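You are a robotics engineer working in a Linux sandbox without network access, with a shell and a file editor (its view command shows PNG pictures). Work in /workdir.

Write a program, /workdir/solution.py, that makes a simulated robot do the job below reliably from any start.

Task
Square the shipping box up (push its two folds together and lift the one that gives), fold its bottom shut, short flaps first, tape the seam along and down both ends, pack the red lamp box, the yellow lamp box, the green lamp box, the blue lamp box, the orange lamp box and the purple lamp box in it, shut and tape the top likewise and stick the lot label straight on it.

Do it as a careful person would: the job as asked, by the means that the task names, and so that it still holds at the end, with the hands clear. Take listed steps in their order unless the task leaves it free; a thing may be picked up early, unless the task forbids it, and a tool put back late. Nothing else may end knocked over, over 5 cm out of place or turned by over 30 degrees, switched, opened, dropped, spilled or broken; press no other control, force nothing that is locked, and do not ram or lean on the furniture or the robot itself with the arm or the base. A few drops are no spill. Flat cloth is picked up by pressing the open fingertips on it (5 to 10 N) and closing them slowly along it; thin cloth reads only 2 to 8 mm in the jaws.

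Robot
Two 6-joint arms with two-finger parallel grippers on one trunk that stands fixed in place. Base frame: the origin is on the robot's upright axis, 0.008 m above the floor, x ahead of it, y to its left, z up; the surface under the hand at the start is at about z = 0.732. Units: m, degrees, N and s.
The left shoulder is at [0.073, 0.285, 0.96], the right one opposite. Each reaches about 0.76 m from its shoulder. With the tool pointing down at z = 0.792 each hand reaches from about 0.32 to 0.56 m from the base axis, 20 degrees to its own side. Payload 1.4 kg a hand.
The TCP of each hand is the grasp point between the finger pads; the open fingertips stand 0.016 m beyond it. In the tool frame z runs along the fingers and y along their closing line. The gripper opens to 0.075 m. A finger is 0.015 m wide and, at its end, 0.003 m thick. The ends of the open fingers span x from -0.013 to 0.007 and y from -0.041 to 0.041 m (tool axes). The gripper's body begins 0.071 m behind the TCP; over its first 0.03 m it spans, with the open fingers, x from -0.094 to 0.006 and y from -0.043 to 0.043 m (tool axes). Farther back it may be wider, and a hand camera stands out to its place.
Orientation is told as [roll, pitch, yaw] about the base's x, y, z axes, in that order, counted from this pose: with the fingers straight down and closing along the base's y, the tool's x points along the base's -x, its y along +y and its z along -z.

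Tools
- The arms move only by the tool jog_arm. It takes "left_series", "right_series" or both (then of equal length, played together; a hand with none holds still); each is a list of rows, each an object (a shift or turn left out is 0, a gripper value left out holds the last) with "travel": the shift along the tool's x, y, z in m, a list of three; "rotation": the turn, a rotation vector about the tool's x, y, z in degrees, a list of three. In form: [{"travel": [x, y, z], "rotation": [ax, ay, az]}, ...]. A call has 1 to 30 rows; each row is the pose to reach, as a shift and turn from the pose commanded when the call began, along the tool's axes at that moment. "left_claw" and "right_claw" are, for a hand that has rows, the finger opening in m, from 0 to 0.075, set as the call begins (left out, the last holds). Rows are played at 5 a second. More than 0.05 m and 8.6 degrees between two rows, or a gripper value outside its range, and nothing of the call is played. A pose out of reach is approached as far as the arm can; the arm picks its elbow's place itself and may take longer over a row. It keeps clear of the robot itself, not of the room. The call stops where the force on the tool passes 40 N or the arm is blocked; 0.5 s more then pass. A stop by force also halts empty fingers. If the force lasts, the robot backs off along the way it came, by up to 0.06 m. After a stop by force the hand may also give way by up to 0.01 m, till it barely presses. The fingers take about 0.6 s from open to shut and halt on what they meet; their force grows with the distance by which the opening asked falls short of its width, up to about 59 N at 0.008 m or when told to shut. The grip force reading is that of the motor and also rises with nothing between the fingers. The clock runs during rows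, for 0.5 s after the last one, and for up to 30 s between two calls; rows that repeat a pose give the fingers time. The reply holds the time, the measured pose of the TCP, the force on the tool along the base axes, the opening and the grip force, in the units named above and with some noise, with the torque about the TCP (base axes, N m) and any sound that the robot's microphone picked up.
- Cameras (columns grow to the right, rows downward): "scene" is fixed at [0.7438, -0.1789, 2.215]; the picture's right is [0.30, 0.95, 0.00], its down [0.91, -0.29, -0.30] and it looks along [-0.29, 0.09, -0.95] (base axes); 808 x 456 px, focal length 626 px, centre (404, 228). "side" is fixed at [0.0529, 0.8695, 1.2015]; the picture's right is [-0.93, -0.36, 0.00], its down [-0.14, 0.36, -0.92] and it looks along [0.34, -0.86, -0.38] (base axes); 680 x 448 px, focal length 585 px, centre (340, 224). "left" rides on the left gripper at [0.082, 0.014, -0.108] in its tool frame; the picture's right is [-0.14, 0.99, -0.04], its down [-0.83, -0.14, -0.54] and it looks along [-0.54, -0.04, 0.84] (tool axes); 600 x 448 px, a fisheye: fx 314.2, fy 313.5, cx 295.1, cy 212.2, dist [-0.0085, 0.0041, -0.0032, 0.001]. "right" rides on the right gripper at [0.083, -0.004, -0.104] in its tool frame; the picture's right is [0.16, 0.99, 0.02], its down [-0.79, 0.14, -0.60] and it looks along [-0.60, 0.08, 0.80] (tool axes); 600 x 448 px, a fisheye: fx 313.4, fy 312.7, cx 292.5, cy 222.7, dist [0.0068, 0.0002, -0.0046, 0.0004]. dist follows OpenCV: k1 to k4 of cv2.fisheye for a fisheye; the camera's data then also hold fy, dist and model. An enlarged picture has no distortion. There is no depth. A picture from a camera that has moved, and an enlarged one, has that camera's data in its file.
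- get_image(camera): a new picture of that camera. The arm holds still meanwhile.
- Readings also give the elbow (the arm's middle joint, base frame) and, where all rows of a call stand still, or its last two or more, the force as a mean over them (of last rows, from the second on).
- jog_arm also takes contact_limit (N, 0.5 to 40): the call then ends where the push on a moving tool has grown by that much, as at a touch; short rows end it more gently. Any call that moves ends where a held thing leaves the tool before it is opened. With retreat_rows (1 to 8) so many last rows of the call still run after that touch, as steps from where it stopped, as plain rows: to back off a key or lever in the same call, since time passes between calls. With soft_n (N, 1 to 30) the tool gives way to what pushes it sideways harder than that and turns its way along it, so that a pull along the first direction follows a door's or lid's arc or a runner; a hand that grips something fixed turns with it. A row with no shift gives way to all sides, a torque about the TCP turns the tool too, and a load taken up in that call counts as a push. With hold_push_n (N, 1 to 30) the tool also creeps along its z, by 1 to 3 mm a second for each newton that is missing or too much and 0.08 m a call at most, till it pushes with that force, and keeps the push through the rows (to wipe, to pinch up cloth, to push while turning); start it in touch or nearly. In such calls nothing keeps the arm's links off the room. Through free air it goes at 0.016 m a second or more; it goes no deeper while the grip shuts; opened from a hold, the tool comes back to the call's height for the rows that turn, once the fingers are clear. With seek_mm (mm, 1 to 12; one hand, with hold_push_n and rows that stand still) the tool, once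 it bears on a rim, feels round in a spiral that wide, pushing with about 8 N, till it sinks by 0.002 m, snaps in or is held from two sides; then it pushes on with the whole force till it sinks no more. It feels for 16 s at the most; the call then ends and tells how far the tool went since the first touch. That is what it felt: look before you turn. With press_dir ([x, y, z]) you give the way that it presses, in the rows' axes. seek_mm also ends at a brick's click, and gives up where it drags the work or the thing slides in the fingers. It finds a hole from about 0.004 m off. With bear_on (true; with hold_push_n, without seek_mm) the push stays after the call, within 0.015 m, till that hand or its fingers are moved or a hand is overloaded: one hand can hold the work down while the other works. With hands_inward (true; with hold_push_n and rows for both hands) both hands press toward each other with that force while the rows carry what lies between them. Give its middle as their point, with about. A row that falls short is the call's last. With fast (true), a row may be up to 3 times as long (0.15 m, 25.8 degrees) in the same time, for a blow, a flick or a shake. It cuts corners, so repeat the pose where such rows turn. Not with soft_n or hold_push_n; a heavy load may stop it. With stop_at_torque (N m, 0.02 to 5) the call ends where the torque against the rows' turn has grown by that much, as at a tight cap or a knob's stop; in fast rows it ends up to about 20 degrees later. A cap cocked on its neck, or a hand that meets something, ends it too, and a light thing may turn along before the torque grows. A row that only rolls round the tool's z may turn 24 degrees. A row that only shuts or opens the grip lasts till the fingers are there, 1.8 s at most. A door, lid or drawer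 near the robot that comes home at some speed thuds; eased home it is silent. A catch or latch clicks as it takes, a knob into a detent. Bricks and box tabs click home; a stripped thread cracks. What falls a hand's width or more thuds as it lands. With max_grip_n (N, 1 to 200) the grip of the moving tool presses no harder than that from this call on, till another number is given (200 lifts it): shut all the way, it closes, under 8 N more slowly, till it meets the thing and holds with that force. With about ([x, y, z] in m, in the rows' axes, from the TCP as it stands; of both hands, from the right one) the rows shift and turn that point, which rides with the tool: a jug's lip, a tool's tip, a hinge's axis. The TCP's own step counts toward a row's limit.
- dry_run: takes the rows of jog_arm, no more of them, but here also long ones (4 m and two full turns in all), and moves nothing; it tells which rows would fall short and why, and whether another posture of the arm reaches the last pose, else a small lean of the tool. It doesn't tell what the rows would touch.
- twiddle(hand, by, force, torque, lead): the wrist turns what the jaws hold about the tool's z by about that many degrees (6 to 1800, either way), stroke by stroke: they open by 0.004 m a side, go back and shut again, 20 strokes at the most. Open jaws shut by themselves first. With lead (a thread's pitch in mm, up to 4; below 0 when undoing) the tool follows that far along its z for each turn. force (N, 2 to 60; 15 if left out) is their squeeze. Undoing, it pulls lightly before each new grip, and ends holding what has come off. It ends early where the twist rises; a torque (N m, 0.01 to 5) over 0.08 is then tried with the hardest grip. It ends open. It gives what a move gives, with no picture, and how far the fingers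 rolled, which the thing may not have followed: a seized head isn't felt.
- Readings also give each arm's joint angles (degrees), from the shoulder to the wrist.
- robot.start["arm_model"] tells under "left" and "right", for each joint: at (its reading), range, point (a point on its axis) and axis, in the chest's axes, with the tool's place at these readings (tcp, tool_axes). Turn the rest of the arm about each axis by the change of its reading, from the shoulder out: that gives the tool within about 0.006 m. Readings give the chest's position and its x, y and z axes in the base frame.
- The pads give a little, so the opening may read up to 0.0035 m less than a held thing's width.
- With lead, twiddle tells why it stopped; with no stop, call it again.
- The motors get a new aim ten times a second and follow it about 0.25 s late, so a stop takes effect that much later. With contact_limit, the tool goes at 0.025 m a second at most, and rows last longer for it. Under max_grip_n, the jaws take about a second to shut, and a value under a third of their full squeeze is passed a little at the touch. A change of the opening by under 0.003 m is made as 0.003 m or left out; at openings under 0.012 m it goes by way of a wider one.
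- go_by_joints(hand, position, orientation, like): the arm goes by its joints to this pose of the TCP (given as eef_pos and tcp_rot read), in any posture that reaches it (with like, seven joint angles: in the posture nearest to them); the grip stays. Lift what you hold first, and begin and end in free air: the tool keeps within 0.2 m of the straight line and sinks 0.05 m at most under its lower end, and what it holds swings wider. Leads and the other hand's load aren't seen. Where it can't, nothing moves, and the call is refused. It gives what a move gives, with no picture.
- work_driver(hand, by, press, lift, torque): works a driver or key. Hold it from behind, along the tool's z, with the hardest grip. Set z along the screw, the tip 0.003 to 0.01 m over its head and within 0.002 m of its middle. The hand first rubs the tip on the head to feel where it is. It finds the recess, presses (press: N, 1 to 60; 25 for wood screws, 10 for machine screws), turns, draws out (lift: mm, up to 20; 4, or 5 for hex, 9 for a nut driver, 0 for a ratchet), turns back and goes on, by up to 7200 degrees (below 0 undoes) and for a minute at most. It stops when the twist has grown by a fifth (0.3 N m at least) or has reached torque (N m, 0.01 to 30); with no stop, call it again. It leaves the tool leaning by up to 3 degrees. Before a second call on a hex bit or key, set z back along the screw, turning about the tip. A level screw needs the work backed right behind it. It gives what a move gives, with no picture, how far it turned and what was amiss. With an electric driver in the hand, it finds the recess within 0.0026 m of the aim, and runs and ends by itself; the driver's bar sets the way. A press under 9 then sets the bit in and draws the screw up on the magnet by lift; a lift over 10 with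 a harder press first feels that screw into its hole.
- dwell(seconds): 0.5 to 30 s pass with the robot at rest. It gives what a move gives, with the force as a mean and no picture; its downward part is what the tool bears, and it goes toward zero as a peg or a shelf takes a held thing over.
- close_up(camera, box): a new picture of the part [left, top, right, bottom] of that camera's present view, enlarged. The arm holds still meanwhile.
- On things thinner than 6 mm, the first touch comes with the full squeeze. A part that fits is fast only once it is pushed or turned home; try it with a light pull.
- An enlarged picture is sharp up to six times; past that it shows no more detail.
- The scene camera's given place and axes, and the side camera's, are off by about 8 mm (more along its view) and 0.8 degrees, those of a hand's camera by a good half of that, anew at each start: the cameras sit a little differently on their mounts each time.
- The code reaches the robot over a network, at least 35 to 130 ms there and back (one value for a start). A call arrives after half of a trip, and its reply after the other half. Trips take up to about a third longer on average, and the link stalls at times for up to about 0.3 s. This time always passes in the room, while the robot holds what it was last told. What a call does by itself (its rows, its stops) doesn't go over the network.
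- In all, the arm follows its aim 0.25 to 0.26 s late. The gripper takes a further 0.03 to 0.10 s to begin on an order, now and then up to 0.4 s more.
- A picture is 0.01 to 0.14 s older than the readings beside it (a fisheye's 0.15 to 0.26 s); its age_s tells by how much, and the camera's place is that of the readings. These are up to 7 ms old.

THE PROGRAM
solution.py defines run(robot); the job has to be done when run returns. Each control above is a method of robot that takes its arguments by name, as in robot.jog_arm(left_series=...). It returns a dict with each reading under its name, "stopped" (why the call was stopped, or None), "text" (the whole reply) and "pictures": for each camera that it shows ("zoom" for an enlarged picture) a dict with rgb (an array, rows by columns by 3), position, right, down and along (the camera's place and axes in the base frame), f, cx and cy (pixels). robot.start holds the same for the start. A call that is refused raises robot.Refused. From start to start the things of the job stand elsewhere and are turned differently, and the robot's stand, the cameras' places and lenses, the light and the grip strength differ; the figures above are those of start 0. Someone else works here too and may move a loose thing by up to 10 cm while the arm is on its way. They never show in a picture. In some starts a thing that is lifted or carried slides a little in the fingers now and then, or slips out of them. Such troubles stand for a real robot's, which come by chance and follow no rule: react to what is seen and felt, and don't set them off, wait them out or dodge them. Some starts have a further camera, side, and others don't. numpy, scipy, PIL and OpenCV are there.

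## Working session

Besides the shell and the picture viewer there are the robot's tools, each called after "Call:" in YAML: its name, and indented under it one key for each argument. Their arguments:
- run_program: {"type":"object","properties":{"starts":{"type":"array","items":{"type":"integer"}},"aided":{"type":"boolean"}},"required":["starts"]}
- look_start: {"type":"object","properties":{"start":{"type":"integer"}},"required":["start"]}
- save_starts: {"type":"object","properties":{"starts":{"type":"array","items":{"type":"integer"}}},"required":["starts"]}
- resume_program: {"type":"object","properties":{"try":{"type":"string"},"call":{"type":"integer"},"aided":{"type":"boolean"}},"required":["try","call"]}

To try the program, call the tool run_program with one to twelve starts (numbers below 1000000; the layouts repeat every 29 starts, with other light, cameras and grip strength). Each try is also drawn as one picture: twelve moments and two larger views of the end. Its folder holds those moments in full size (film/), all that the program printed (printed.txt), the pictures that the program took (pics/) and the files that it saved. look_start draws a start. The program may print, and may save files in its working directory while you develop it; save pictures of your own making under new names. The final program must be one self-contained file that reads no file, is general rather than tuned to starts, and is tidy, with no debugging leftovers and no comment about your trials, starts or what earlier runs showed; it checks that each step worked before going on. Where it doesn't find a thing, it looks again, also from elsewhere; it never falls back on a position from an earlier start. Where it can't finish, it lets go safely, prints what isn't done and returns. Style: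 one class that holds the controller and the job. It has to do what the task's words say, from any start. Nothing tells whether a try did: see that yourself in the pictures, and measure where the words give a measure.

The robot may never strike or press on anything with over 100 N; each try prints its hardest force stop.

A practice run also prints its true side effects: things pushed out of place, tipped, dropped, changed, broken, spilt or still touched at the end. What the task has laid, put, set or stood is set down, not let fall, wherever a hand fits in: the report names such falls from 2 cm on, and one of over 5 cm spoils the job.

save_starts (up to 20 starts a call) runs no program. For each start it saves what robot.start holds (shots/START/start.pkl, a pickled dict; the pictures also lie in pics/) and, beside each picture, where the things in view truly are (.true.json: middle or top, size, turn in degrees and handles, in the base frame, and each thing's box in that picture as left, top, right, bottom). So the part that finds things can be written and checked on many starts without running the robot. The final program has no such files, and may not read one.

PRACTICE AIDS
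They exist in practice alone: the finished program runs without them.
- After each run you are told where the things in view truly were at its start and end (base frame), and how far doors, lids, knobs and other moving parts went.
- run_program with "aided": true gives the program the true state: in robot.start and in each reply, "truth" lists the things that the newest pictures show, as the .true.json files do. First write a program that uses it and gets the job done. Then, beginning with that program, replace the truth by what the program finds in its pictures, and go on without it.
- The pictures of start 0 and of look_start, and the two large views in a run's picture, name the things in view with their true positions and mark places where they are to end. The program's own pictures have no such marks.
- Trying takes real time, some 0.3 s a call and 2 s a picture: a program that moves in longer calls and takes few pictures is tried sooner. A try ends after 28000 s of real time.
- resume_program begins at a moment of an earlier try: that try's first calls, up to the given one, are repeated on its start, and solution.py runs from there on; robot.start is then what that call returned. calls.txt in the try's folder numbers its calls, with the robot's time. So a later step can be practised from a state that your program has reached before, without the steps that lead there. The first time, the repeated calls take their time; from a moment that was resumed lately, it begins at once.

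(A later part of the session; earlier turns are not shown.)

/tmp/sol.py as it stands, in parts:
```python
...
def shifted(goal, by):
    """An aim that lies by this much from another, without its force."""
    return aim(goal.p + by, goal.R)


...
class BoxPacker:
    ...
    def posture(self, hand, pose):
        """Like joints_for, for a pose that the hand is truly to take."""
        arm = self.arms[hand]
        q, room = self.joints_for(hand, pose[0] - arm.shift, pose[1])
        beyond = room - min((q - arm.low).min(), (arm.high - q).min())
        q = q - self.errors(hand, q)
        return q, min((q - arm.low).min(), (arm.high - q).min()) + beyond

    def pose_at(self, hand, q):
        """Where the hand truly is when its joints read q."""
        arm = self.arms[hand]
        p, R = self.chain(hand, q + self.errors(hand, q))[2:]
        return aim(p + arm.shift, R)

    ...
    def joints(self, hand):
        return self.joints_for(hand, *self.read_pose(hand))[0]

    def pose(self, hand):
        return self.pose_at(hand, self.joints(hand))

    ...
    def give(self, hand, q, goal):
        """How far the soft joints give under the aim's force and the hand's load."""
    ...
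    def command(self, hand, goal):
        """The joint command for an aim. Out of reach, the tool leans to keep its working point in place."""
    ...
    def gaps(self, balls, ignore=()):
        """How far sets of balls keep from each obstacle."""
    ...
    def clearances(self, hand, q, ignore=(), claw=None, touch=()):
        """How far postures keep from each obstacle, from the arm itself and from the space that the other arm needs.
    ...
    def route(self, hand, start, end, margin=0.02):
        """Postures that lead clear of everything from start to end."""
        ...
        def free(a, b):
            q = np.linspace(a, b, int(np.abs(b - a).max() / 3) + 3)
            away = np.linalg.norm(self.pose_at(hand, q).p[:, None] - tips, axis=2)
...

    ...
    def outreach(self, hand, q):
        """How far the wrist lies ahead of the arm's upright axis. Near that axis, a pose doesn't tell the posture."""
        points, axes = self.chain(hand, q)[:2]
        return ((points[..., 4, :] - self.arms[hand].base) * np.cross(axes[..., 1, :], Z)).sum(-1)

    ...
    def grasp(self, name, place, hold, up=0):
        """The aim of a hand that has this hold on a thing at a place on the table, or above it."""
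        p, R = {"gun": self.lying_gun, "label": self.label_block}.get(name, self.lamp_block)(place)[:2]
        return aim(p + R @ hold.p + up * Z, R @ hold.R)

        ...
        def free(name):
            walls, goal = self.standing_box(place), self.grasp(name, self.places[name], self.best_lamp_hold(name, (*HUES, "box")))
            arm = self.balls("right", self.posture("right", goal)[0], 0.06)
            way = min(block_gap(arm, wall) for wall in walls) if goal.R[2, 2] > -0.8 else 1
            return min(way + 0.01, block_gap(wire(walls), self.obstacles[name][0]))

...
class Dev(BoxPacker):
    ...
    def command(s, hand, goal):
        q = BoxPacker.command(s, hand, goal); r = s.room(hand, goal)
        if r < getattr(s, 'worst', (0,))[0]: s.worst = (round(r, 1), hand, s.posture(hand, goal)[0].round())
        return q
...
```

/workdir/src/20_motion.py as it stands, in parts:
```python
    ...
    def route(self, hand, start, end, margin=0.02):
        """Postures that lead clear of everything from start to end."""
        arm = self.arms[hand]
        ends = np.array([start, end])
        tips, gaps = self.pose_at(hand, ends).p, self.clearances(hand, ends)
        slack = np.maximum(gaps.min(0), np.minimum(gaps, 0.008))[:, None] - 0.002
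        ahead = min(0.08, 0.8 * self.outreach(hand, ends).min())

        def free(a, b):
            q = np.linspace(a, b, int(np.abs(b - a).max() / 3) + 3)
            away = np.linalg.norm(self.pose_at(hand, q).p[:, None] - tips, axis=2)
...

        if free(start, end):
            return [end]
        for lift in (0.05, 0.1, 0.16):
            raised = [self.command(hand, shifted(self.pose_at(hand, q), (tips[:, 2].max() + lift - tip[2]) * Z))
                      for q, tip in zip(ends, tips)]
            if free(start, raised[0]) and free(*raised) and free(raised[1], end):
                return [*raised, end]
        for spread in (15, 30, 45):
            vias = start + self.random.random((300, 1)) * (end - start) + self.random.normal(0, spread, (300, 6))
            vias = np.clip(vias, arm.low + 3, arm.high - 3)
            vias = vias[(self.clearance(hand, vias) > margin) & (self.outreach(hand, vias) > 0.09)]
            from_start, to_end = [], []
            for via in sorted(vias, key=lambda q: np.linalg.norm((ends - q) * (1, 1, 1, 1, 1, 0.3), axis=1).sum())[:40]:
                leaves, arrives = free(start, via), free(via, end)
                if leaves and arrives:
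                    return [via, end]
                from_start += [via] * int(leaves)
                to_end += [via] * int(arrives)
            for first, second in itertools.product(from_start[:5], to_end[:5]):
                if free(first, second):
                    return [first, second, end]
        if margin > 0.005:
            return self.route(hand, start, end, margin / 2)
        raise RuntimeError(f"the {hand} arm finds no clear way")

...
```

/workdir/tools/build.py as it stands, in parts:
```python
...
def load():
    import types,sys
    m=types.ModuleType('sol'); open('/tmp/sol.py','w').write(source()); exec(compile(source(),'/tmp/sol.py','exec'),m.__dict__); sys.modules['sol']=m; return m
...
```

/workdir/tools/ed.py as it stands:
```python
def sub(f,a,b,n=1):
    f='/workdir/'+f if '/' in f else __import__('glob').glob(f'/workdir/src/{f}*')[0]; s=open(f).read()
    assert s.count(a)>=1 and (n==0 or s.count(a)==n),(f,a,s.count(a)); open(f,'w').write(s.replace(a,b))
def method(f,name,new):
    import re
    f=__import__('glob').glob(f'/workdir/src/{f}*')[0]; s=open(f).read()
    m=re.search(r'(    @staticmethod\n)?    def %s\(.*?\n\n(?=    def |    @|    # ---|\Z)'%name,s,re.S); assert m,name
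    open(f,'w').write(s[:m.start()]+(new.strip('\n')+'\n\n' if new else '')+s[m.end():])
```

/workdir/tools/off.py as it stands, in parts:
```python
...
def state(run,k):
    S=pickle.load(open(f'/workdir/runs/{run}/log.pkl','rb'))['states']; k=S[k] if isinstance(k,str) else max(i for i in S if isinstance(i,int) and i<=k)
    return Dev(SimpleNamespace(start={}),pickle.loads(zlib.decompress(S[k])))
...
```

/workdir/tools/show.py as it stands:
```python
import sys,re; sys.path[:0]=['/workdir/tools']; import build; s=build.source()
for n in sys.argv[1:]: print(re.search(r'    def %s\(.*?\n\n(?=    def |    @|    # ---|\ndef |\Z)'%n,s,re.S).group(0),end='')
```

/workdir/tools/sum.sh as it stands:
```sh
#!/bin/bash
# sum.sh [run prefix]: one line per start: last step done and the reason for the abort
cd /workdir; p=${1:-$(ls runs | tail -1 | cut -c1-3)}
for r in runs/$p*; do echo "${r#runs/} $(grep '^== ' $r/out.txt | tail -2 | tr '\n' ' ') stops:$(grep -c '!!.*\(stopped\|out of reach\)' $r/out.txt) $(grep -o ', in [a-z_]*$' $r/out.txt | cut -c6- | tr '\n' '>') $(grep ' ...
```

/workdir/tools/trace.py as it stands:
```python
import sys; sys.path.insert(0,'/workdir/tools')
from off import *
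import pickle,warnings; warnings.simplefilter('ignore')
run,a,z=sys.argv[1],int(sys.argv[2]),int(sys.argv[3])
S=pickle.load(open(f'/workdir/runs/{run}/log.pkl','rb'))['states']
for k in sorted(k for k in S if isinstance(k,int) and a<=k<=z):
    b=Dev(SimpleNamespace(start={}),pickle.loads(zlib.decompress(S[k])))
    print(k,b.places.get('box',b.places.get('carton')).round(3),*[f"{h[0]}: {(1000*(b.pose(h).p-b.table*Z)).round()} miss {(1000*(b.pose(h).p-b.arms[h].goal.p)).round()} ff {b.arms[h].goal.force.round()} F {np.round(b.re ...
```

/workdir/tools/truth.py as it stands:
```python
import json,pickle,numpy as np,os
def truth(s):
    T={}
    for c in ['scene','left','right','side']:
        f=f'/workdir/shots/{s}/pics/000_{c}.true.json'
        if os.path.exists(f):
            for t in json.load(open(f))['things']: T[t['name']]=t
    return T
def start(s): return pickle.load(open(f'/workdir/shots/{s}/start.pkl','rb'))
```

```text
truly, at the start (base frame, m): shipping box middle [0.465, 0.079, 0.735], turned -85.0 degrees; red lamp box middle [0.315, -0.213, 0.776], turned 60.0 degrees; shipping box inside top [0.416, 0.074, 0.812], turned -85.0 degrees; yellow lamp box middle [0.327, -0.452, 0.776], turned -15.0 degrees; green lamp box middle [0.514, -0.405, 0.776], turned 123.0 degrees; blue lamp box middle [0.414, -0.378, 0.776], turned -27.0 degrees; orange lamp box middle [0.525, -0.317, 0.776], turned -42.0 degrees; purple lamp box middle [0.426, -0.268, 0.776], turned -40.0 degrees; lot label middle [0.468, 0.44, 0.809], turned -95.0 degrees; shipping box left bottom flap middle [0.373, 0.106, 0.742], turned to 0.0 degrees (shut 90.0, open 0.0); shipping box front bottom flap middle [0.372, 0.07, 0.735], turned to 0.0 degrees (shut 90.0, open 0.0); shipping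 box back bottom flap middle [0.385, -0.079, 0.744], turned to 0.0 degrees (shut 90.0, open 0.0); shipping box left wall middle [0.462, 0.114, 0.742], turned to 2.0 degrees (shut 90.0, open 0.0); shipping box right bottom flap middle [0.393, -0.113, 0.738], turned to -0.0 degrees (shut 90.0, open 0.0); shipping box back wall middle [0.479, -0.07, 0.744], turned to 178.0 degrees (shut 90.0, open 0.0); shipping box left top flap middle [0.552, 0.122, 0.742], turned to 0.0 degrees (shut 90.0, open 0.0)
truly, at the end (base frame, m): shipping box middle [0.528, 0.015, 0.791], turned -70.0 degrees; red lamp box middle [0.484, 0.061, 0.783], turned -71.0 degrees; shipping box inside top [0.456, -0.012, 0.741], turned -70.0 degrees; yellow lamp box middle [0.528, -0.062, 0.783], turned 109.0 degrees; green lamp box middle [0.506, 0.001, 0.779], turned -159.0 degrees; blue lamp box middle [0.418, 0.04, 0.783], turned -162.0 degrees; orange lamp box middle [0.465, -0.082, 0.783], turned 18.0 degrees; purple lamp box middle [0.443, -0.017, 0.779], turned 19.0 degrees; lot label middle [0.49, -0.001, 0.849], turned -160.0 degrees; label feeder middle [0.506, 0.437, 0.771], turned -95.0 degrees
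truly, parts that move: shipping box left bottom flap turns from 90 (shut) to 0 (open) degrees: 0 at the start, 0 to 110.8 on the way, 89.7 at the end; shipping box front bottom flap turns from 90 (shut) to 0 (open) degrees: 0 at the start, -3.6 to 90.3 on the way, 90 at the end; shipping box back bottom flap turns from 90 (shut) to 0 (open) degrees: 0 at the start, -5.2 to 90.3 on the way, 90 at the end; shipping box left wall turns from 90 (shut) to 0 (open) degrees: 2 at the start, 2 to 135 on the way, 88.5 at the end; shipping box right bottom flap turns from 90 (shut) to 0 (open) degrees: -0 at the start, -0 to 109.1 on the way, 89.9 at the end; shipping box back wall turns from 90 (shut) to 0 (open) degrees: 178 at the start, 45 to 178 on the way, 91.5 at the end; shipping box left top flap turns from 90 (shut) to 0 (open) degrees: 0 at the start, 0 to 102.4 on the way, 89.9 at the end; shipping box front top flap turns from 90 (shut) to 0 (open) degrees: 0 at the start, -1 to 90.3 on the way, 90.2 at the end

start 245: the program ran to its end; ended at 1354 s after 615 calls; force stops 0; side effects: none; picture: runs/145_start245/film.png
truly, at the start (base frame, m): shipping box middle [0.492, 0.159, 0.733], turned -84.0 degrees; red lamp box middle [0.411, -0.474, 0.772], turned -100.0 degrees; shipping box inside top [0.443, 0.154, 0.81], turned -84.0 degrees; yellow lamp box middle [0.412, -0.155, 0.772], turned -158.0 degrees; green lamp box middle [0.445, -0.269, 0.772], turned -144.0 degrees; blue lamp box middle [0.621, -0.353, 0.772], turned -103.0 degrees; orange lamp box middle [0.554, -0.19, 0.772], turned 78.0 degrees; purple lamp box middle [0.459, -0.352, 0.772], turned -163.0 degrees; lot label middle [0.495, 0.534, 0.806], turned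 -66.0 degrees; shipping box front bottom flap middle [0.399, 0.149, 0.733], turned to 0.0 degrees (shut 90.0, open 0.0); shipping box left bottom flap middle [0.399, 0.185, 0.74], turned to 0.0 degrees (shut 90.0, open 0.0); shipping box back bottom flap middle [0.414, 0.0, 0.742], turned to 0.0 degrees (shut 90.0, open 0.0); shipping box right bottom flap middle [0.422, -0.034, 0.736], turned to -0.0 degrees (shut 90.0, open 0.0); shipping box left wall middle [0.488, 0.194, 0.74], turned to 2.0 degrees (shut 90.0, open 0.0); shipping box back wall middle [0.508, 0.01, 0.742], turned to 178.0 degrees (shut 90.0, open 0.0); shipping box right wall middle [0.511, -0.025, 0.736], turned to 2.0 degrees (shut 90.0, open 0.0)
truly, at the end (base frame, m): shipping box middle [0.509, 0.083, 0.789], turned -67.0 degrees; red lamp box middle [0.451, 0.129, 0.779], turned -158.0 degrees; shipping box inside top [0.438, 0.053, 0.739], turned -67.0 degrees; yellow lamp box middle [0.508, 0.008, 0.779], turned 111.0 degrees; green lamp box middle [0.481, 0.069, 0.776], turned -67.0 degrees; blue lamp box middle [0.398, 0.107, 0.779], turned 111.0 degrees; orange lamp box middle [0.451, -0.015, 0.779], turned -68.0 degrees; purple lamp box middle [0.421, 0.052, 0.776], turned -157.0 degrees; lot label middle [0.47, 0.07, 0.846], turned -158.0 degrees; shipping box left top flap middle [0.41, 0.12, 0.841], turned to 89.8 degrees (shut 90.0, open 0.0); shipping box left wall middle [0.395, 0.155, 0.789], turned to 88.9 degrees (shut 90.0, open 0.0); shipping box right top flap middle [0.466, -0.016, 0.841], turned to 89.8 degrees (shut 90.0, open 0.0); blue tape gun middle [0.456, 0.375, 0.76], turned -2.0 degrees; shipping box back top flap middle [0.403, 0.036, 0.844], turned to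 90.1 degrees (shut 90.0, open 0.0); shipping box right wall middle [0.481, -0.051, 0.789], turned to 88.9 degrees (shut 90.0, open 0.0); shipping box back wall middle [0.368, 0.021, 0.789], turned to 91.1 degrees (shut 90.0, open 0.0)
truly, parts that move: shipping box front bottom flap turns from 90 (shut) to 0 (open) degrees: 0 at the start, -5.7 to 90.3 on the way, 90 at the end; shipping box left bottom flap turns from 90 (shut) to 0 (open) degrees: 0 at the start, -0.1 to 111.3 on the way, 89.7 at the end; shipping box back bottom flap turns from 90 (shut) to 0 (open) degrees: 0 at the start, -4.5 to 90.3 on the way, 90 at the end; shipping box right bottom flap turns from 90 (shut) to 0 (open) degrees: -0 at the start, -0.2 to 110.2 on the way, 89.8 at the end; shipping box left wall turns from 90 (shut) to 0 (open) degrees: 2 at the start, 2 to 135 on the way, 88.9 at the end; shipping box back wall turns from 90 (shut) to 0 (open) degrees: 178 at the start, 45 to 178 on the way, 91.1 at the end; shipping box right wall turns from 90 (shut) to 0 (open) degrees: 2 at the start, 2 to 135 on the way, 88.9 at the end; shipping box left top flap turns from 90 (shut) to 0 (open) degrees: 0 at the start, 0 to 99.8 on the way, 89.8 at the end

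start 246: the program ran to its end; ended at 1164 s after 537 calls; force stops 0; side effects: none; picture: runs/145_start246/film.png
truly, at the start (base frame, m): shipping box middle [0.521, -0.067, 0.739], turned -90.0 degrees; red lamp box middle [0.452, -0.467, 0.78], turned 172.0 degrees; shipping box inside top [0.472, -0.066, 0.816], turned -90.0 degrees; yellow lamp box middle [0.341, -0.311, 0.78], turned 48.0 degrees; green lamp box middle [0.332, -0.506, 0.78], turned -105.0 degrees; blue lamp box middle [0.542, -0.489, 0.78], turned 118.0 degrees; orange lamp box middle [0.336, -0.582, 0.78], turned 62.0 degrees; purple lamp box middle [0.587, -0.393, 0.78], turned 124.0 degrees; lot label middle [0.502, 0.366, 0.812], turned -84.0 degrees; shipping box left bottom flap middle [0.431, -0.031, 0.745], turned to 0.0 degrees (shut 90.0, open 0.0); shipping box back bottom flap middle [0.427, -0.216, 0.748], turned to 0.0 degrees (shut 90.0, open 0.0); shipping box front bottom flap middle [0.427, -0.066, 0.739], turned to 0.0 degrees (shut 90.0, open 0.0); shipping box left wall middle [0.521, -0.031, 0.745], turned to 2.0 degrees (shut 90.0, open 0.0); shipping box back wall middle [0.521, -0.216, 0.748], turned to 178.0 degrees (shut 90.0, open 0.0); blue tape gun middle [0.497, 0.184, 0.766], turned -6.0 degrees; shipping box left top flap middle [0.611, -0.032, 0.745], turned to 0.0 degrees (shut 90.0, open 0.0)
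truly, at the end (base frame, m): shipping box middle [0.536, -0.035, 0.795], turned -69.0 degrees; red lamp box middle [0.487, 0.015, 0.788], turned -159.0 degrees; shipping box inside top [0.464, -0.062, 0.745], turned -69.0 degrees; yellow lamp box middle [0.533, -0.114, 0.788], turned -160.0 degrees; green lamp box middle [0.51, -0.045, 0.784], turned -71.0 degrees; blue lamp box middle [0.423, -0.004, 0.788], turned -71.0 degrees; orange lamp box middle [0.47, -0.131, 0.788], turned -160.0 degrees; purple lamp box middle [0.446, -0.064, 0.784], turned -69.0 degrees; lot label middle [0.497, -0.051, 0.852], turned -160.0 degrees; label feeder middle [0.54, 0.369, 0.775], turned -84.0 degrees
truly, parts that move: shipping box left bottom flap turns from 90 (shut) to 0 (open) degrees: 0 at the start, 0 to 114.1 on the way, 89.7 at the end; shipping box back bottom flap turns from 90 (shut) to 0 (open) degrees: 0 at the start, -5.9 to 90.3 on the way, 90 at the end; shipping box front bottom flap turns from 90 (shut) to 0 (open) degrees: 0 at the start, -4.4 to 90.3 on the way, 90 at the end; shipping box left wall turns from 90 (shut) to 0 (open) degrees: 2 at the start, 2 to 135 on the way, 88.4 at the end; shipping box back wall turns from 90 (shut) to 0 (open) degrees: 178 at the start, 45 to 178 on the way, 91.6 at the end; shipping box left top flap turns from 90 (shut) to 0 (open) degrees: 0 at the start, 0 to 98.9 on the way, 89.9 at the end; shipping box back top flap turns from 90 (shut) to 0 (open) degrees: 0 at the start, -6.8 to 90.3 on the way, 90.2 at the end; shipping box front top flap turns from 90 (shut) to 0 (open) degrees: 0 at the start, -0.3 to 90.3 on the way, 90.2 at the end

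start 247: the program ran to its end; ended at 1158 s after 552 calls; force stops 0; side effects: none; picture: runs/145_start247/film.png
truly, at the start (base frame, m): shipping box middle [0.545, -0.013, 0.743], turned -109.0 degrees; red lamp box middle [0.448, -0.561, 0.784], turned 107.0 degrees; shipping box inside top [0.498, 0.002, 0.819], turned -109.0 degrees; yellow lamp box middle [0.503, -0.453, 0.784], turned 8.0 degrees; green lamp box middle [0.374, -0.39, 0.784], turned -173.0 degrees; blue lamp box middle [0.366, -0.522, 0.784], turned -105.0 degrees; orange lamp box middle [0.546, -0.329, 0.784], turned -45.0 degrees; purple lamp box middle [0.454, -0.312, 0.784], turned -55.0 degrees; lot label middle [0.59, 0.384, 0.816], turned -104.0 degrees; shipping box front bottom flap middle [0.456, 0.016, 0.743], turned to 0.0 degrees (shut 90.0, open 0.0); shipping box back bottom flap middle [0.408, -0.126, 0.752], turned to 0.0 degrees (shut 90.0, open 0.0); shipping box left bottom flap middle [0.471, 0.049, 0.749], turned to 0.0 degrees (shut 90.0, open 0.0); shipping box right bottom flap middle [0.401, -0.16, 0.745], turned to -0.0 degrees (shut 90.0, open 0.0); shipping box left wall middle [0.556, 0.02, 0.749], turned to 2.0 degrees (shut 90.0, open 0.0); shipping box back wall middle [0.497, -0.156, 0.752], turned to 178.0 degrees (shut 90.0, open 0.0); shipping box back top flap middle [0.586, -0.185, 0.752], turned to 0.0 degrees (shut 90.0, open 0.0)
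truly, at the end (base frame, m): shipping box middle [0.548, 0.011, 0.798], turned -68.0 degrees; red lamp box middle [0.494, 0.058, 0.791], turned 20.0 degrees; shipping box inside top [0.477, -0.018, 0.749], turned -68.0 degrees; yellow lamp box middle [0.55, -0.066, 0.791], turned -159.0 degrees; green lamp box middle [0.519, -0.002, 0.787], turned -68.0 degrees; blue lamp box middle [0.438, 0.036, 0.791], turned 112.0 degrees; orange lamp box middle [0.489, -0.09, 0.791], turned -159.0 degrees; purple lamp box middle [0.462, -0.028, 0.787], turned 22.0 degrees; lot label middle [0.512, -0.005, 0.856], turned -158.0 degrees; shipping box back top flap middle [0.442, -0.034, 0.854], turned to 90.2 degrees (shut 90.0, open 0.0); shipping box back wall middle [0.407, -0.049, 0.798], turned to 91.0 degrees (shut 90.0, open 0.0); shipping box right top flap middle [0.504, -0.087, 0.85], turned to 89.9 degrees (shut 90.0, open 0.0); shipping box right wall middle [0.519, -0.123, 0.798], turned to 89.0 degrees (shut 90.0, open 0.0); shipping box front top flap middle [0.513, -0.003, 0.854], turned to 90.2 degrees (shut 90.0, open 0.0); shipping box left top flap middle [0.45, 0.05, 0.85], turned to 89.9 degrees (shut 90.0, open 0.0); shipping box back bottom flap middle [0.442, -0.034, 0.743], turned to 90.0 degrees (shut 90.0, open 0.0)
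truly, parts that move: shipping box front bottom flap turns from 90 (shut) to 0 (open) degrees: 0 at the start, -6.6 to 90.3 on the way, 90 at the end; shipping box back bottom flap turns from 90 (shut) to 0 (open) degrees: 0 at the start, -6.1 to 90.3 on the way, 90 at the end; shipping box left bottom flap turns from 90 (shut) to 0 (open) degrees: 0 at the start, 0 to 111.8 on the way, 89.7 at the end; shipping box right bottom flap turns from 90 (shut) to 0 (open) degrees: -0 at the start, -0 to 108.8 on the way, 89.7 at the end; shipping box left wall turns from 90 (shut) to 0 (open) degrees: 2 at the start, 2 to 135 on the way, 89 at the end; shipping box back wall turns from 90 (shut) to 0 (open) degrees: 178 at the start, 45 to 178 on the way, 91 at the end; shipping box back top flap turns from 90 (shut) to 0 (open) degrees: 0 at the start, -3.5 to 90.3 on the way, 90.2 at the end; shipping box left top flap turns from 90 (shut) to 0 (open) degrees: 0 at the start, 0 to 98.7 on the way, 89.9 at the end

start 248: the program ran to its end; ended at 1263 s after 557 calls; force stops 0; side effects: none; picture: runs/145_start248/film.png
truly, at the start (base frame, m): shipping box middle [0.458, 0.165, 0.748], turned -70.0 degrees; red lamp box middle [0.509, -0.27, 0.789], turned 140.0 degrees; shipping box inside top [0.412, 0.148, 0.825], turned -70.0 degrees; yellow lamp box middle [0.393, -0.291, 0.789], turned 3.0 degrees; green lamp box middle [0.585, -0.236, 0.789], turned -48.0 degrees; blue lamp box middle [0.571, -0.153, 0.789], turned 124.0 degrees; orange lamp box middle [0.437, -0.18, 0.789], turned 125.0 degrees; purple lamp box middle [0.373, -0.131, 0.789], turned -71.0 degrees; lot label middle [0.361, 0.6, 0.821], turned -93.0 degrees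; shipping box left bottom flap middle [0.362, 0.167, 0.754], turned to 0.0 degrees (shut 90.0, open 0.0); shipping box front bottom flap middle [0.37, 0.133, 0.748], turned to 0.0 degrees (shut 90.0, open 0.0); shipping box back bottom flap middle [0.421, -0.008, 0.757], turned to 0.0 degrees (shut 90.0, open 0.0); shipping box left wall middle [0.446, 0.198, 0.754], turned to 2.0 degrees (shut 90.0, open 0.0); shipping box right bottom flap middle [0.437, -0.04, 0.751], turned to -0.0 degrees (shut 90.0, open 0.0); shipping box back wall middle [0.509, 0.024, 0.757], turned to 178.0 degrees (shut 90.0, open 0.0); shipping box left top flap middle [0.531, 0.228, 0.754], turned to 0.0 degrees (shut 90.0, open 0.0)
truly, at the end (base frame, m): shipping box middle [0.511, 0.101, 0.804], turned -72.0 degrees; red lamp box middle [0.464, 0.152, 0.797], turned 105.0 degrees; shipping box inside top [0.438, 0.077, 0.754], turned -72.0 degrees; yellow lamp box middle [0.503, 0.025, 0.797], turned -163.0 degrees; green lamp box middle [0.483, 0.09, 0.793], turned 107.0 degrees; blue lamp box middle [0.401, 0.134, 0.797], turned 16.0 degrees; orange lamp box middle [0.443, 0.006, 0.797], turned -73.0 degrees; purple lamp box middle [0.42, 0.07, 0.793], turned -74.0 degrees; lot label middle [0.48, 0.088, 0.861], turned -164.0 degrees; shipping box left top flap middle [0.418, 0.145, 0.855], turned to 89.9 degrees (shut 90.0, open 0.0); shipping box left wall middle [0.404, 0.181, 0.804], turned to 87.4 degrees (shut 90.0, open 0.0)
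truly, parts that move: shipping box left bottom flap turns from 90 (shut) to 0 (open) degrees: 0 at the start, 0 to 111 on the way, 89.7 at the end; shipping box front bottom flap turns from 90 (shut) to 0 (open) degrees: 0 at the start, -4.8 to 90.3 on the way, 90 at the end; shipping box back bottom flap turns from 90 (shut) to 0 (open) degrees: 0 at the start, -4.7 to 90.3 on the way, 90 at the end; shipping box left wall turns from 90 (shut) to 0 (open) degrees: 2 at the start, 2 to 135 on the way, 87.4 at the end; shipping box right bottom flap turns from 90 (shut) to 0 (open) degrees: -0 at the start, -0 to 109.5 on the way, 89.8 at the end; shipping box back wall turns from 90 (shut) to 0 (open) degrees: 178 at the start, 45 to 178 on the way, 92.6 at the end; shipping box left top flap turns from 90 (shut) to 0 (open) degrees: 0 at the start, 0 to 100 on the way, 89.9 at the end; shipping box front top flap turns from 90 (shut) to 0 (open) degrees: 0 at the start, -0.3 to 90.3 on the way, 90.2 at the end

start 249: the program ran to its end; ended at 1222 s after 577 calls; force stops 0; side effects: none; picture: runs/145_start249/film.png
truly, at the start (base frame, m): red lamp box middle [0.6, -0.232, 0.787], turned -146.0 degrees; shipping box inside top [0.456, 0.149, 0.824], turned -86.0 degrees; yellow lamp box middle [0.384, -0.202, 0.787], turned 75.0 degrees; green lamp box middle [0.462, -0.434, 0.787], turned 131.0 degrees; blue lamp box middle [0.529, -0.375, 0.787], turned -83.0 degrees; orange lamp box middle [0.399, -0.304, 0.787], turned -175.0 degrees; purple lamp box middle [0.49, -0.188, 0.787], turned -64.0 degrees; lot label middle [0.462, 0.494, 0.82], turned -90.0 degrees; shipping box back bottom flap middle [0.422, -0.004, 0.756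], turned to 0.0 degrees (shut 90.0, open 0.0); shipping box front bottom flap middle [0.412, 0.146, 0.747], turned to 0.0 degrees (shut 90.0, open 0.0); shipping box left bottom flap middle [0.413, 0.181, 0.754], turned to 0.0 degrees (shut 90.0, open 0.0); shipping box right bottom flap middle [0.428, -0.039, 0.75], turned to -0.0 degrees (shut 90.0, open 0.0); shipping box back wall middle [0.515, 0.002, 0.756], turned to 178.0 degrees (shut 90.0, open 0.0); shipping box left wall middle [0.503, 0.187, 0.754], turned to 2.0 degrees (shut 90.0, open 0.0); shipping box back top flap middle [0.609, 0.009, 0.756], turned to 0.0 degrees (shut 90.0, open 0.0); shipping box front top flap middle [0.599, 0.158, 0.747], turned to 0.0 degrees (shut 90.0, open 0.0)
truly, at the end (base frame, m): shipping box middle [0.519, 0.078, 0.803], turned -67.0 degrees; red lamp box middle [0.465, 0.124, 0.794], turned 22.0 degrees; shipping box inside top [0.448, 0.048, 0.753], turned -67.0 degrees; yellow lamp box middle [0.52, 0.0, 0.794], turned -162.0 degrees; green lamp box middle [0.492, 0.066, 0.79], turned -156.0 degrees; blue lamp box middle [0.406, 0.104, 0.794], turned 112.0 degrees; orange lamp box middle [0.462, -0.021, 0.794], turned -68.0 degrees; purple lamp box middle [0.431, 0.04, 0.79], turned 24.0 degrees; lot label middle [0.484, 0.06, 0.86], turned -158.0 degrees; shipping box left top flap middle [0.421, 0.114, 0.855], turned to 89.9 degrees (shut 90.0, open 0.0); shipping box left wall middle [0.405, 0.149, 0.803], turned to 88.2 degrees (shut 90.0, open 0.0); label feeder middle [0.5, 0.494, 0.783], turned -90.0 degrees; shipping box right top flap middle [0.476, -0.023, 0.855], turned to 89.9 degrees (shut 90.0, open 0.0)
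truly, parts that move: shipping box back bottom flap turns from 90 (shut) to 0 (open) degrees: 0 at the start, -7.1 to 90.3 on the way, 90 at the end; shipping box front bottom flap turns from 90 (shut) to 0 (open) degrees: 0 at the start, -5.5 to 90.3 on the way, 90 at the end; shipping box left bottom flap turns from 90 (shut) to 0 (open) degrees: 0 at the start, 0 to 109.5 on the way, 89.7 at the end; shipping box right bottom flap turns from 90 (shut) to 0 (open) degrees: -0 at the start, -0 to 109.7 on the way, 89.7 at the end; shipping box back wall turns from 90 (shut) to 0 (open) degrees: 178 at the start, 45 to 178 on the way, 91.8 at the end; shipping box left wall turns from 90 (shut) to 0 (open) degrees: 2 at the start, 2 to 135 on the way, 88.2 at the end; shipping box back top flap turns from 90 (shut) to 0 (open) degrees: 0 at the start, -4 to 90.3 on the way, 90.2 at the end; shipping box front top flap turns from 90 (shut) to 0 (open) degrees: 0 at the start, -1.6 to 90.3 on the way, 90.2 at the end
```

```bash
cd /workdir; bash tools/sum.sh 145; grep 'AGAIN\|nudge 0\.\|repark\|stopped\|FALLEN\|ANEW\|leant\|out of reach' runs/145*/out.txt | cut -c10-170
```

```text
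145_start231 == [567] t=1245.5 s19 == [567] t=1245.5 end  stops:0  
145_start235 == [580] t=1252.0 s19 == [580] t=1252.0 end  stops:1  
145_start240 == [526] t=1126.6 s19 == [526] t=1126.6 end  stops:0  
145_start241 == [510] t=1098.9 s19 == [510] t=1098.9 end  stops:0  
145_start242 == [578] t=1258.8 s19 == [578] t=1258.8 end  stops:0  
145_start243 == [577] t=1225.4 s19 == [577] t=1225.4 end  stops:0  
145_start244 == [535] t=1169.6 s19 == [535] t=1169.6 end  stops:0  
145_start245 == [615] t=1353.3 s19 == [615] t=1353.3 end  stops:1  
145_start246 == [537] t=1164.0 s19 == [537] t=1164.0 end  stops:1  
145_start247 == [552] t=1158.0 s19 == [552] t=1158.0 end  stops:0  
145_start248 == [557] t=1262.6 s19 == [557] t=1262.6 end  stops:0  
145_start249 == [577] t=1221.6 s19 == [577] t=1221.6 end  stops:0  
start231/out.txt:   repark -11.085389931052543 1.0 0.6575327087205827
start231/out.txt:   AGAIN: the tape gun doesn't stay seated in the fingers
start231/out.txt:   repark -0.9121242259872808 1.0 1.0
start231/out.txt:   ANEW the left arm finds no clear way
start235/out.txt:   AGAIN: the tape gun doesn't stay seated in the fingers
start235/out.txt:   AGAIN: the hand gets no hold of the orange lamp box
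start235/out.txt:   AGAIN: the tape gun doesn't stay seated in the fingers
start235/out.txt:[505] !! stopped in row 1 (right hand): the held thing left the tool; the commanded pose is now the measured one
start240/out.txt:   AGAIN: the hand gets no hold of the green lamp box
start242/out.txt:   repark 0.6137792207509604 1.0 0.8389525980980356
start242/out.txt:   repark 0.6051210230909894 1.0 0.911435399878229
start245/out.txt:   AGAIN: the carton doesn't open
start245/out.txt:   AGAIN: the carton doesn't open
start245/out.txt:   repark 0.5365798581243224 0.897934535375271 1.0
start245/out.txt:[503] !! stopped in row 3 (left hand): the held thing left the tool; the commanded pose is now the measured one
start245/out.txt:   FALLEN ('left', 'gun') [0.3788 0.5094 0.7944]
start246/out.txt:[460] !! stopped in row 1 (right hand): the held thing left the tool; the commanded pose is now the measured one
start247/out.txt:   AGAIN: the hand gets no hold of the orange lamp box
start249/out.txt:   repark 0.6779832512882473 1.0 1.0
start249/out.txt:   AGAIN: the tape gun doesn't stay seated in the fingers
```

```bash
cd /workdir; grep -B12 -A12 ANEW runs/145_start231/out.txt | cut -c1-160; sed -n '/ s2$/,/ s3$/p' runs/145_start245/out.txt | cut -c1-200
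```

```text
 -18 -12 -24R -30 -40R[479] reach -2.6 left [-18. -63. 176.  -5.  77.  48.]
 -50[480] reach -2.6 left [-18. -63. 176.  -5.  77.  48.]
[484] !! heard: snap
[488] reach (travel) -62.4 left [-53.  51.  14. 119.  62.  81.]
   seat [ 0.0003  0.0001 -0.0001  0.0345 -0.733   0.626 ] 0.98
   miss 0.007999215616603661

== [494] t=1091.3 s17
   done: tape its top cpu 8
   box [  0.425   0.085 -63.768  91.352  89.249  90.     90.     89.639] 0.94
   apart 0.22638547500031125
   box [  0.426   0.001 -60.891  91.087  89.228  90.     90.     89.657] 0.93
   ANEW the left arm finds no clear way
   seat [-0.0001 -0.0001 -0.     -0.07    0.7394  0.2487] 0.88
   miss 0.004727925914994713
[523] reach -5.7 right [ 14. -19.  87.  92.  89.  -1.]
[534] reach (travel) -8.9 left [-43.  54.  28.  95.  65. -89.]
   seat [-0.     -0.0003 -0.     -0.019   1.5293 -0.3598] 0.86
   miss 0.0052383580083307235
   gun home [ 0.01   -0.001   0.1836]

== [542] t=1181.0 s18
   done: put the tape gun back cpu 13
   box [  0.426   0.001 -60.923  91.221  89.244  90.     90.     89.677] 0.92
   label [-0.0017 -0.0016 -0.4819] 0.98
== [93] t=172.4 s2
   done: lay the tape gun ready cpu 21
   squaring place [  0.4905   0.1717 -67.4082] 2.613344751138494
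[101] reach (travel) -3.7 right [-13.  45.  47.  90.  90. -96.]
   miss 0.00418567179609175
   squaring place [  0.4486   0.1754 -68.921 ] 2.643377950670571
fold -0.0005
26 0.038
[  0.4596   0.1769 -71.2724] [  0.3899   0.3029 -69.6198   9.5683]
  [141] squared T: [0.392, 0.301, 0.733] -69.0 0 in [0.345, 0.283, 0.81] th [10.7] bb=0 fb=0 ft=0 lb=0 lt=0
   AGAIN: the carton doesn't open
   squaring place [  0.46     0.1725 -66.6762] 2.6355055139742793
8 0.0741
[  0.4593   0.1805 -68.9225] [  0.4606   0.169  -69.0491  37.935 ]
  [162] squared T: [0.462, 0.168, 0.733] -69.0 0 in [0.415, 0.15, 0.81] th [37.7] bb=0 fb=1 lb=0 lt=0 rb=0
   AGAIN: the carton doesn't open
   squaring place [  0.451    0.1752 -68.8059] 2.642219279213137
[  0.4607   0.1692 -69.1439] [  0.4668   0.1566 -71.0578  91.311 ]
  [177] squared T: [0.467, 0.156, 0.733] -71.0 0 in [0.42, 0.14, 0.81] th [91.6, 88.4] bb=0 bt=0 lb=0 lt=1

== [177] t=399.0 s3
```

```bash
cd /workdir; ./py tools/trace.py 145_start231 505 542 | cut -c1-110; cat > /tmp/e13.py <<'EOF'
import sys,time; sys.path[:0]=['/workdir/tools']
from off import *
h='left'
for k in range(508,520):
    b=state('145_start231',k)
    if b.arms[h].load and b.pose(h).p[2]>b.table+.04: break
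print(k,b.places['gun'],b.home,b.places['label'],b.places['box'])
names=[(n,i) for n,bl in b.obstacles.items() for i in range(len(bl))]+['low','tall','self','arm']
goal=b.grasp('gun',b.home,b.arms[h].load.first_hold,.045); end=b.command(h,goal); end=end-b.give(h,end,goal)
for q in np.linspace(b.joints(h),end,8):
    g=b.clearances(h,q); print(q.round(),b.pose_at(h,q).p.round(3),b.outreach(h,q).round(3),{names[i]:round(g[i]*1000) for i in np.where(g<.02)[0]})
for i in range(3):
    t=time.time()
    try: print(np.round(b.route(h,b.joints(h),end)))
    except RuntimeError as e: print(e)
    print(time.time()-t)
EOF
./py /tmp/e13.py
```

```text
505 [  0.426   0.001 -60.891  91.087] l: [436. 592.  96.] miss [ 2. -1.  5.] ff [0. 0. 0.] F [-4. -6. -0.] r: 
507 [  0.426   0.001 -60.891  91.087] l: [436. 592.  96.] miss [ 3. -1.  5.] ff [0. 0. 0.] F [-2. -2. -0.] r: 
508 [  0.426   0.001 -60.891  91.087] l: [437. 600.  15.] miss [1. 1. 4.] ff [0. 0. 0.] F [ 0. -1.  1.] r: [ 2
511 [  0.426   0.001 -60.891  91.087] l: [436. 598.  13.] miss [ 1. -0.  2.] ff [0. 0. 0.] F [1. 0. 2.] r: [ 2
512 [  0.426   0.001 -60.891  91.087] l: [436. 598.  50.] miss [ 1. -0. -0.] ff [0. 0. 0.] F [ 0. -0. -5.] r: 
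513 [  0.426   0.001 -60.891  91.087] l: [437. 598.  53.] miss [ 1. -0. -3.] ff [0. 0. 0.] F [ 4.  1. -4.] r: 
515 [  0.426   0.001 -60.891  91.087] l: [436. 598.  53.] miss [ 1. -1. -3.] ff [0. 0. 0.] F [ 1.  1. -5.] r: 
516 [  0.426   0.001 -60.891  91.087] l: [437. 598.  15.] miss [ 2. -1.  5.] ff [0. 0. 0.] F [-4. -3. -4.] r: 
517 [  0.426   0.001 -60.891  91.087] l: [435. 598.  13.] miss [-0. -0.  1.] ff [0. 0. 0.] F [-0. -0.  1.] r: 
519 [  0.426   0.001 -60.891  91.087] l: [435. 596.  87.] miss [-0. -3. -4.] ff [0. 0. 0.] F [-3. -5. -2.] r: 
520 [  0.426   0.001 -60.891  91.087] l: [232. 398. 295.] miss [1. 0. 0.] ff [0. 0. 0.] F [2. 0. 3.] r: [ 244.
521 [  0.426   0.001 -60.891  91.087] l: [231. 398. 294.] miss [ 1. -0. -0.] ff [0. 0. 0.] F [-1.  1. -1.] r: 
523 [  0.426   0.001 -60.891  91.087] l: [231. 398. 294.] miss [ 1. -0. -0.] ff [0. 0. 0.] F [-0.  0. -1.] r: 
524 [  0.426   0.001 -60.891  91.087] l: [231. 398. 294.] miss [ 1. -0. -0.] ff [0. 0. 0.] F [1. 1. 0.] r: [ 2
525 [  0.426   0.001 -60.891  91.087] l: [436. 598.  93.] miss [ 1. -1.  2.] ff [0. 0. 0.] F [ 4.  3. -0.] r: 
527 [  0.426   0.001 -60.891  91.087] l: [435. 599.  92.] miss [-1.  0.  1.] ff [0. 0. 0.] F [ 0. -0. -0.] r: 
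528 [  0.426   0.001 -60.891  91.087] l: [437. 602.  14.] miss [1. 2. 4.] ff [0. 0. 0.] F [0. 1. 1.] r: [ 244.
531 [  0.426   0.001 -60.891  91.087] l: [436. 601.  14.] miss [-0.  1.  3.] ff [0. 0. 0.] F [0. 0. 0.] r: [ 2
532 [  0.426   0.001 -60.891  91.087] l: [436. 600.  47.] miss [ 0.  1. -3.] ff [0. 0. 0.] F [-0. -2. -5.] r: 
534 [  0.426   0.001 -60.891  91.087] l: [365. 224.  57.] miss [ 2. -0.  1.] ff [0. 0. 0.] F [ 3. -1. -4.] r: 
536 [  0.426   0.001 -60.891  91.087] l: [364. 224.  57.] miss [ 2. -0.  1.] ff [0. 0. 0.] F [ 1.  0. -5.] r: 
537 [  0.426   0.001 -60.891  91.087] l: [369. 223.  15.] miss [ 6. -2.  5.] ff [0. 0. 0.] F [-2. -0. -0.] r: 
538 [  0.426   0.001 -60.891  91.087] l: [368. 223.  14.] miss [ 5. -1.  2.] ff [0. 0. 0.] F [-2.  0.  1.] r: 
540 [  0.426   0.001 -60.891  91.087] l: [363. 225.  88.] miss [ 0.  0. -3.] ff [0. 0. 0.] F [ 0. -0. -1.] r: 
541 [  0.426   0.001 -60.891  91.087] l: [218. 389. 330.] miss [-0. -2. -2.] ff [0. 0. 0.] F [ 0. -1. -3.] r: 
542 [  0.426   0.001 -60.891  91.087] l: [218. 389. 330.] miss [-0. -2. -2.] ff [0. 0. 0.] F [ 0. -1. -3.] r: 
512 [  0.4493   0.5853 -43.4747] [0.3819 0.2263 5.3926] [   0.4029    0.4612 -111.4941    0.0751] [  0.4256   0.001  -60.8907  91.0871]
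[-43.  52.  70.  55.  64. -89.] [0.436 0.598 0.779] 0.471 {('feeder', 0): 12, 'low': 8}
[-34.  46.  80.  48.  70. -74.] [0.451 0.538 0.78 ] 0.451 {('feeder', 0): -16, 'low': -2}
[-25.  40.  90.  41.  75. -58.] [0.455 0.476 0.783] 0.428 {('label', 0): 3, ('feeder', 0): -33, ('table', 0): 14, 'low': -2}
[-16.  35. 100.  33.  80. -43.] [0.45  0.416 0.784] 0.401 {('label', 0): 0, ('feeder', 0): -19, ('table', 0): 7, 'low': 5}
[ -8.  29. 110.  26.  86. -28.] [0.437 0.359 0.785] 0.372 {('feeder', 0): -14, ('table', 0): 6}
[  1.  23. 120.  19.  91. -12.] [0.416 0.308 0.785] 0.341 {('feeder', 0): -12, ('table', 0): 13}
[ 10.  17. 130.  12.  96.   3.] [0.389 0.263 0.784] 0.307 {}
[ 19.  11. 140.   5. 102.  18.] [0.359 0.226 0.782] 0.272 {}
the left arm finds no clear way
5.0134172439575195
the left arm finds no clear way
5.015876531600952
the left arm finds no clear way
5.017256498336792
```

```bash
cd /workdir; ./py tools/show.py posture command room; cat > /tmp/p6.py <<'EOF'
import sys,re,glob; sys.path.insert(0,'/workdir/tools')
from ed import *
sub('20','''            raised = [self.command(hand, shifted(self.pose_at(hand, q), (tips[:, 2].max() + lift - tip[2]) * Z))
                      for q, tip in zip(ends, tips)]
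            if free(start, raised[0]) and free(*raised) and free(raised[1], end):
                return [*raised, end]
''','''            way = [start, raised(0, lift, 0.4), raised(0, lift, 1), raised(1, lift, 1), raised(1, lift, 0.4), end]
            if all(map(free, way, way[1:])):
                return way[1:]
''')
sub('20','''        if free(start, end):
            return [end]
''','''        def raised(which, lift, share):
            up = share * (tips[:, 2].max() + lift - tips[which, 2])
            return np.clip(self.posture(hand, shifted(self.pose_at(hand, ends[which]), up * Z))[0], arm.low, arm.high)

        if free(start, end):
            return [end]
''')
sub('20','if margin > 0.005:','if margin > 0.002:')
EOF
./py /tmp/p6.py; ./py /tmp/e13.py | tail -8
```

```text
    def posture(self, hand, pose):
        """Like joints_for, for a pose that the hand is truly to take."""
        arm = self.arms[hand]
        q, room = self.joints_for(hand, pose[0] - arm.shift, pose[1])
        beyond = room - min((q - arm.low).min(), (arm.high - q).min())
        q = q - self.errors(hand, q)
        return q, min((q - arm.low).min(), (arm.high - q).min()) + beyond

    def command(self, hand, goal):
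        """The joint command for an aim. Out of reach, the tool leans to keep its working point in place."""
        arm = self.arms[hand]
        q, _ = self.posture(hand, goal)
        give = self.give(hand, q, goal)
        low, high = np.maximum(arm.low, arm.low - give), np.minimum(arm.high, arm.high - give)
        if (q < low).any() or (q > high).any():
            def miss(trial):
                p, R = self.pose_at(hand, trial)[:2]
                point = arm.load.point if arm.load else ZERO
                return np.r_[1000 * (p - goal.p + (R - goal.R) @ point), 0.25 * unspin(R @ goal.R.T)]
            q = least_squares(miss, np.clip(q, low + 0.1, high - 0.1), bounds=(low, high), max_nfev=25).x
        return np.clip(q + self.give(hand, q, goal), arm.low, arm.high)

    def room(self, hand, goal):
        """The degrees left to the joints' ends at an aim."""
        arm = self.arms[hand]
        q, room = self.posture(hand, goal)
        q = q + self.give(hand, q, goal)
        return min(room, (q - arm.low).min(), (arm.high - q).min())

 [ 19.  11. 140.   5. 102.  18.]]
3.580693483352661
[[-43.  51.  68.  59.  64. -89.]
 [-43.  49.  64.  64.  64. -89.]
 [ 19.   2. 135.  18. 102.  18.]
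 [ 19.   7. 138.  10. 102.  18.]
 [ 19.  11. 140.   5. 102.  18.]]
3.450598955154419
```

```bash
cd /workdir; cat > /tmp/p7.py <<'EOF'
import sys,re,glob; sys.path.insert(0,'/workdir/tools')
from ed import *
sub('20','''        slack = np.maximum(gaps.min(0), np.minimum(gaps, 0.008))[:, None] - 0.002
''','''        slack = np.minimum(margin, np.maximum(gaps.min(0), np.minimum(gaps, 0.008))[:, None] - 0.002)
''')
sub('20','needed = np.minimum(margin, (slack + 0.15 * away).min(-1))','needed = np.minimum(max(margin, 0.008), (slack + 7.5 * margin * away).min(-1))')
sub('20','"""Postures that lead clear of everything from start to end."""','"""Postures that lead clear of everything from start to end. Near these, the way may be as tight as they are."""')
EOF
./py /tmp/p7.py; ./py /tmp/e13.py | tail -7; ./py tools/show.py route
```

```text
2.9332454204559326
[[-43.  49.  66.  62.  64. -89.]
 [-43.  48.  55.  75.  64. -89.]
 [ 19.  -3. 128.  31. 102.  18.]
 [ 19.   4. 136.  16. 102.  18.]
 [ 19.  11. 140.   5. 102.  18.]]
3.019822359085083
    def route(self, hand, start, end, margin=0.02):
        """Postures that lead clear of everything from start to end. Near these, the way may be as tight as they are."""
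        arm = self.arms[hand]
        ends = np.array([start, end])
        tips, gaps = self.pose_at(hand, ends).p, self.clearances(hand, ends)
        slack = np.minimum(margin, np.maximum(gaps.min(0), np.minimum(gaps, 0.008))[:, None] - 0.002)
        ahead = min(0.08, 0.8 * self.outreach(hand, ends).min())

        def free(a, b):
            q = np.linspace(a, b, int(np.abs(b - a).max() / 3) + 3)
            away = np.linalg.norm(self.pose_at(hand, q).p[:, None] - tips, axis=2)
            needed = np.minimum(max(margin, 0.008), (slack + 7.5 * margin * away).min(-1))
            return self.outreach(hand, q).min() >= ahead and (self.clearances(hand, q) >= needed).all()

        def raised(which, lift, share):
            up = share * (tips[:, 2].max() + lift - tips[which, 2])
            return np.clip(self.posture(hand, shifted(self.pose_at(hand, ends[which]), up * Z))[0], arm.low, arm.high)

        if free(start, end):
            return [end]
        for lift in (0.05, 0.1, 0.16):
            way = [start, raised(0, lift, 0.4), raised(0, lift, 1), raised(1, lift, 1), raised(1, lift, 0.4), end]
            if all(map(free, way, way[1:])):
                return way[1:]
        for spread in (15, 30, 45):
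            vias = start + self.random.random((300, 1)) * (end - start) + self.random.normal(0, spread, (300, 6))
            vias = np.clip(vias, arm.low + 3, arm.high - 3)
            vias = vias[(self.clearance(hand, vias) > margin) & (self.outreach(hand, vias) > 0.09)]
            from_start, to_end = [], []
            for via in sorted(vias, key=lambda q: np.linalg.norm((ends - q) * (1, 1, 1, 1, 1, 0.3), axis=1).sum())[:40]:
                leaves, arrives = free(start, via), free(via, end)
                if leaves and arrives:
                    return [via, end]
                from_start += [via] * int(leaves)
                to_end += [via] * int(arrives)
            for first, second in itertools.product(from_start[:5], to_end[:5]):
                if free(first, second):
                    return [first, second, end]
        if margin > 0.002:
            return self.route(hand, start, end, margin / 2)
        raise RuntimeError(f"the {hand} arm finds no clear way")
```

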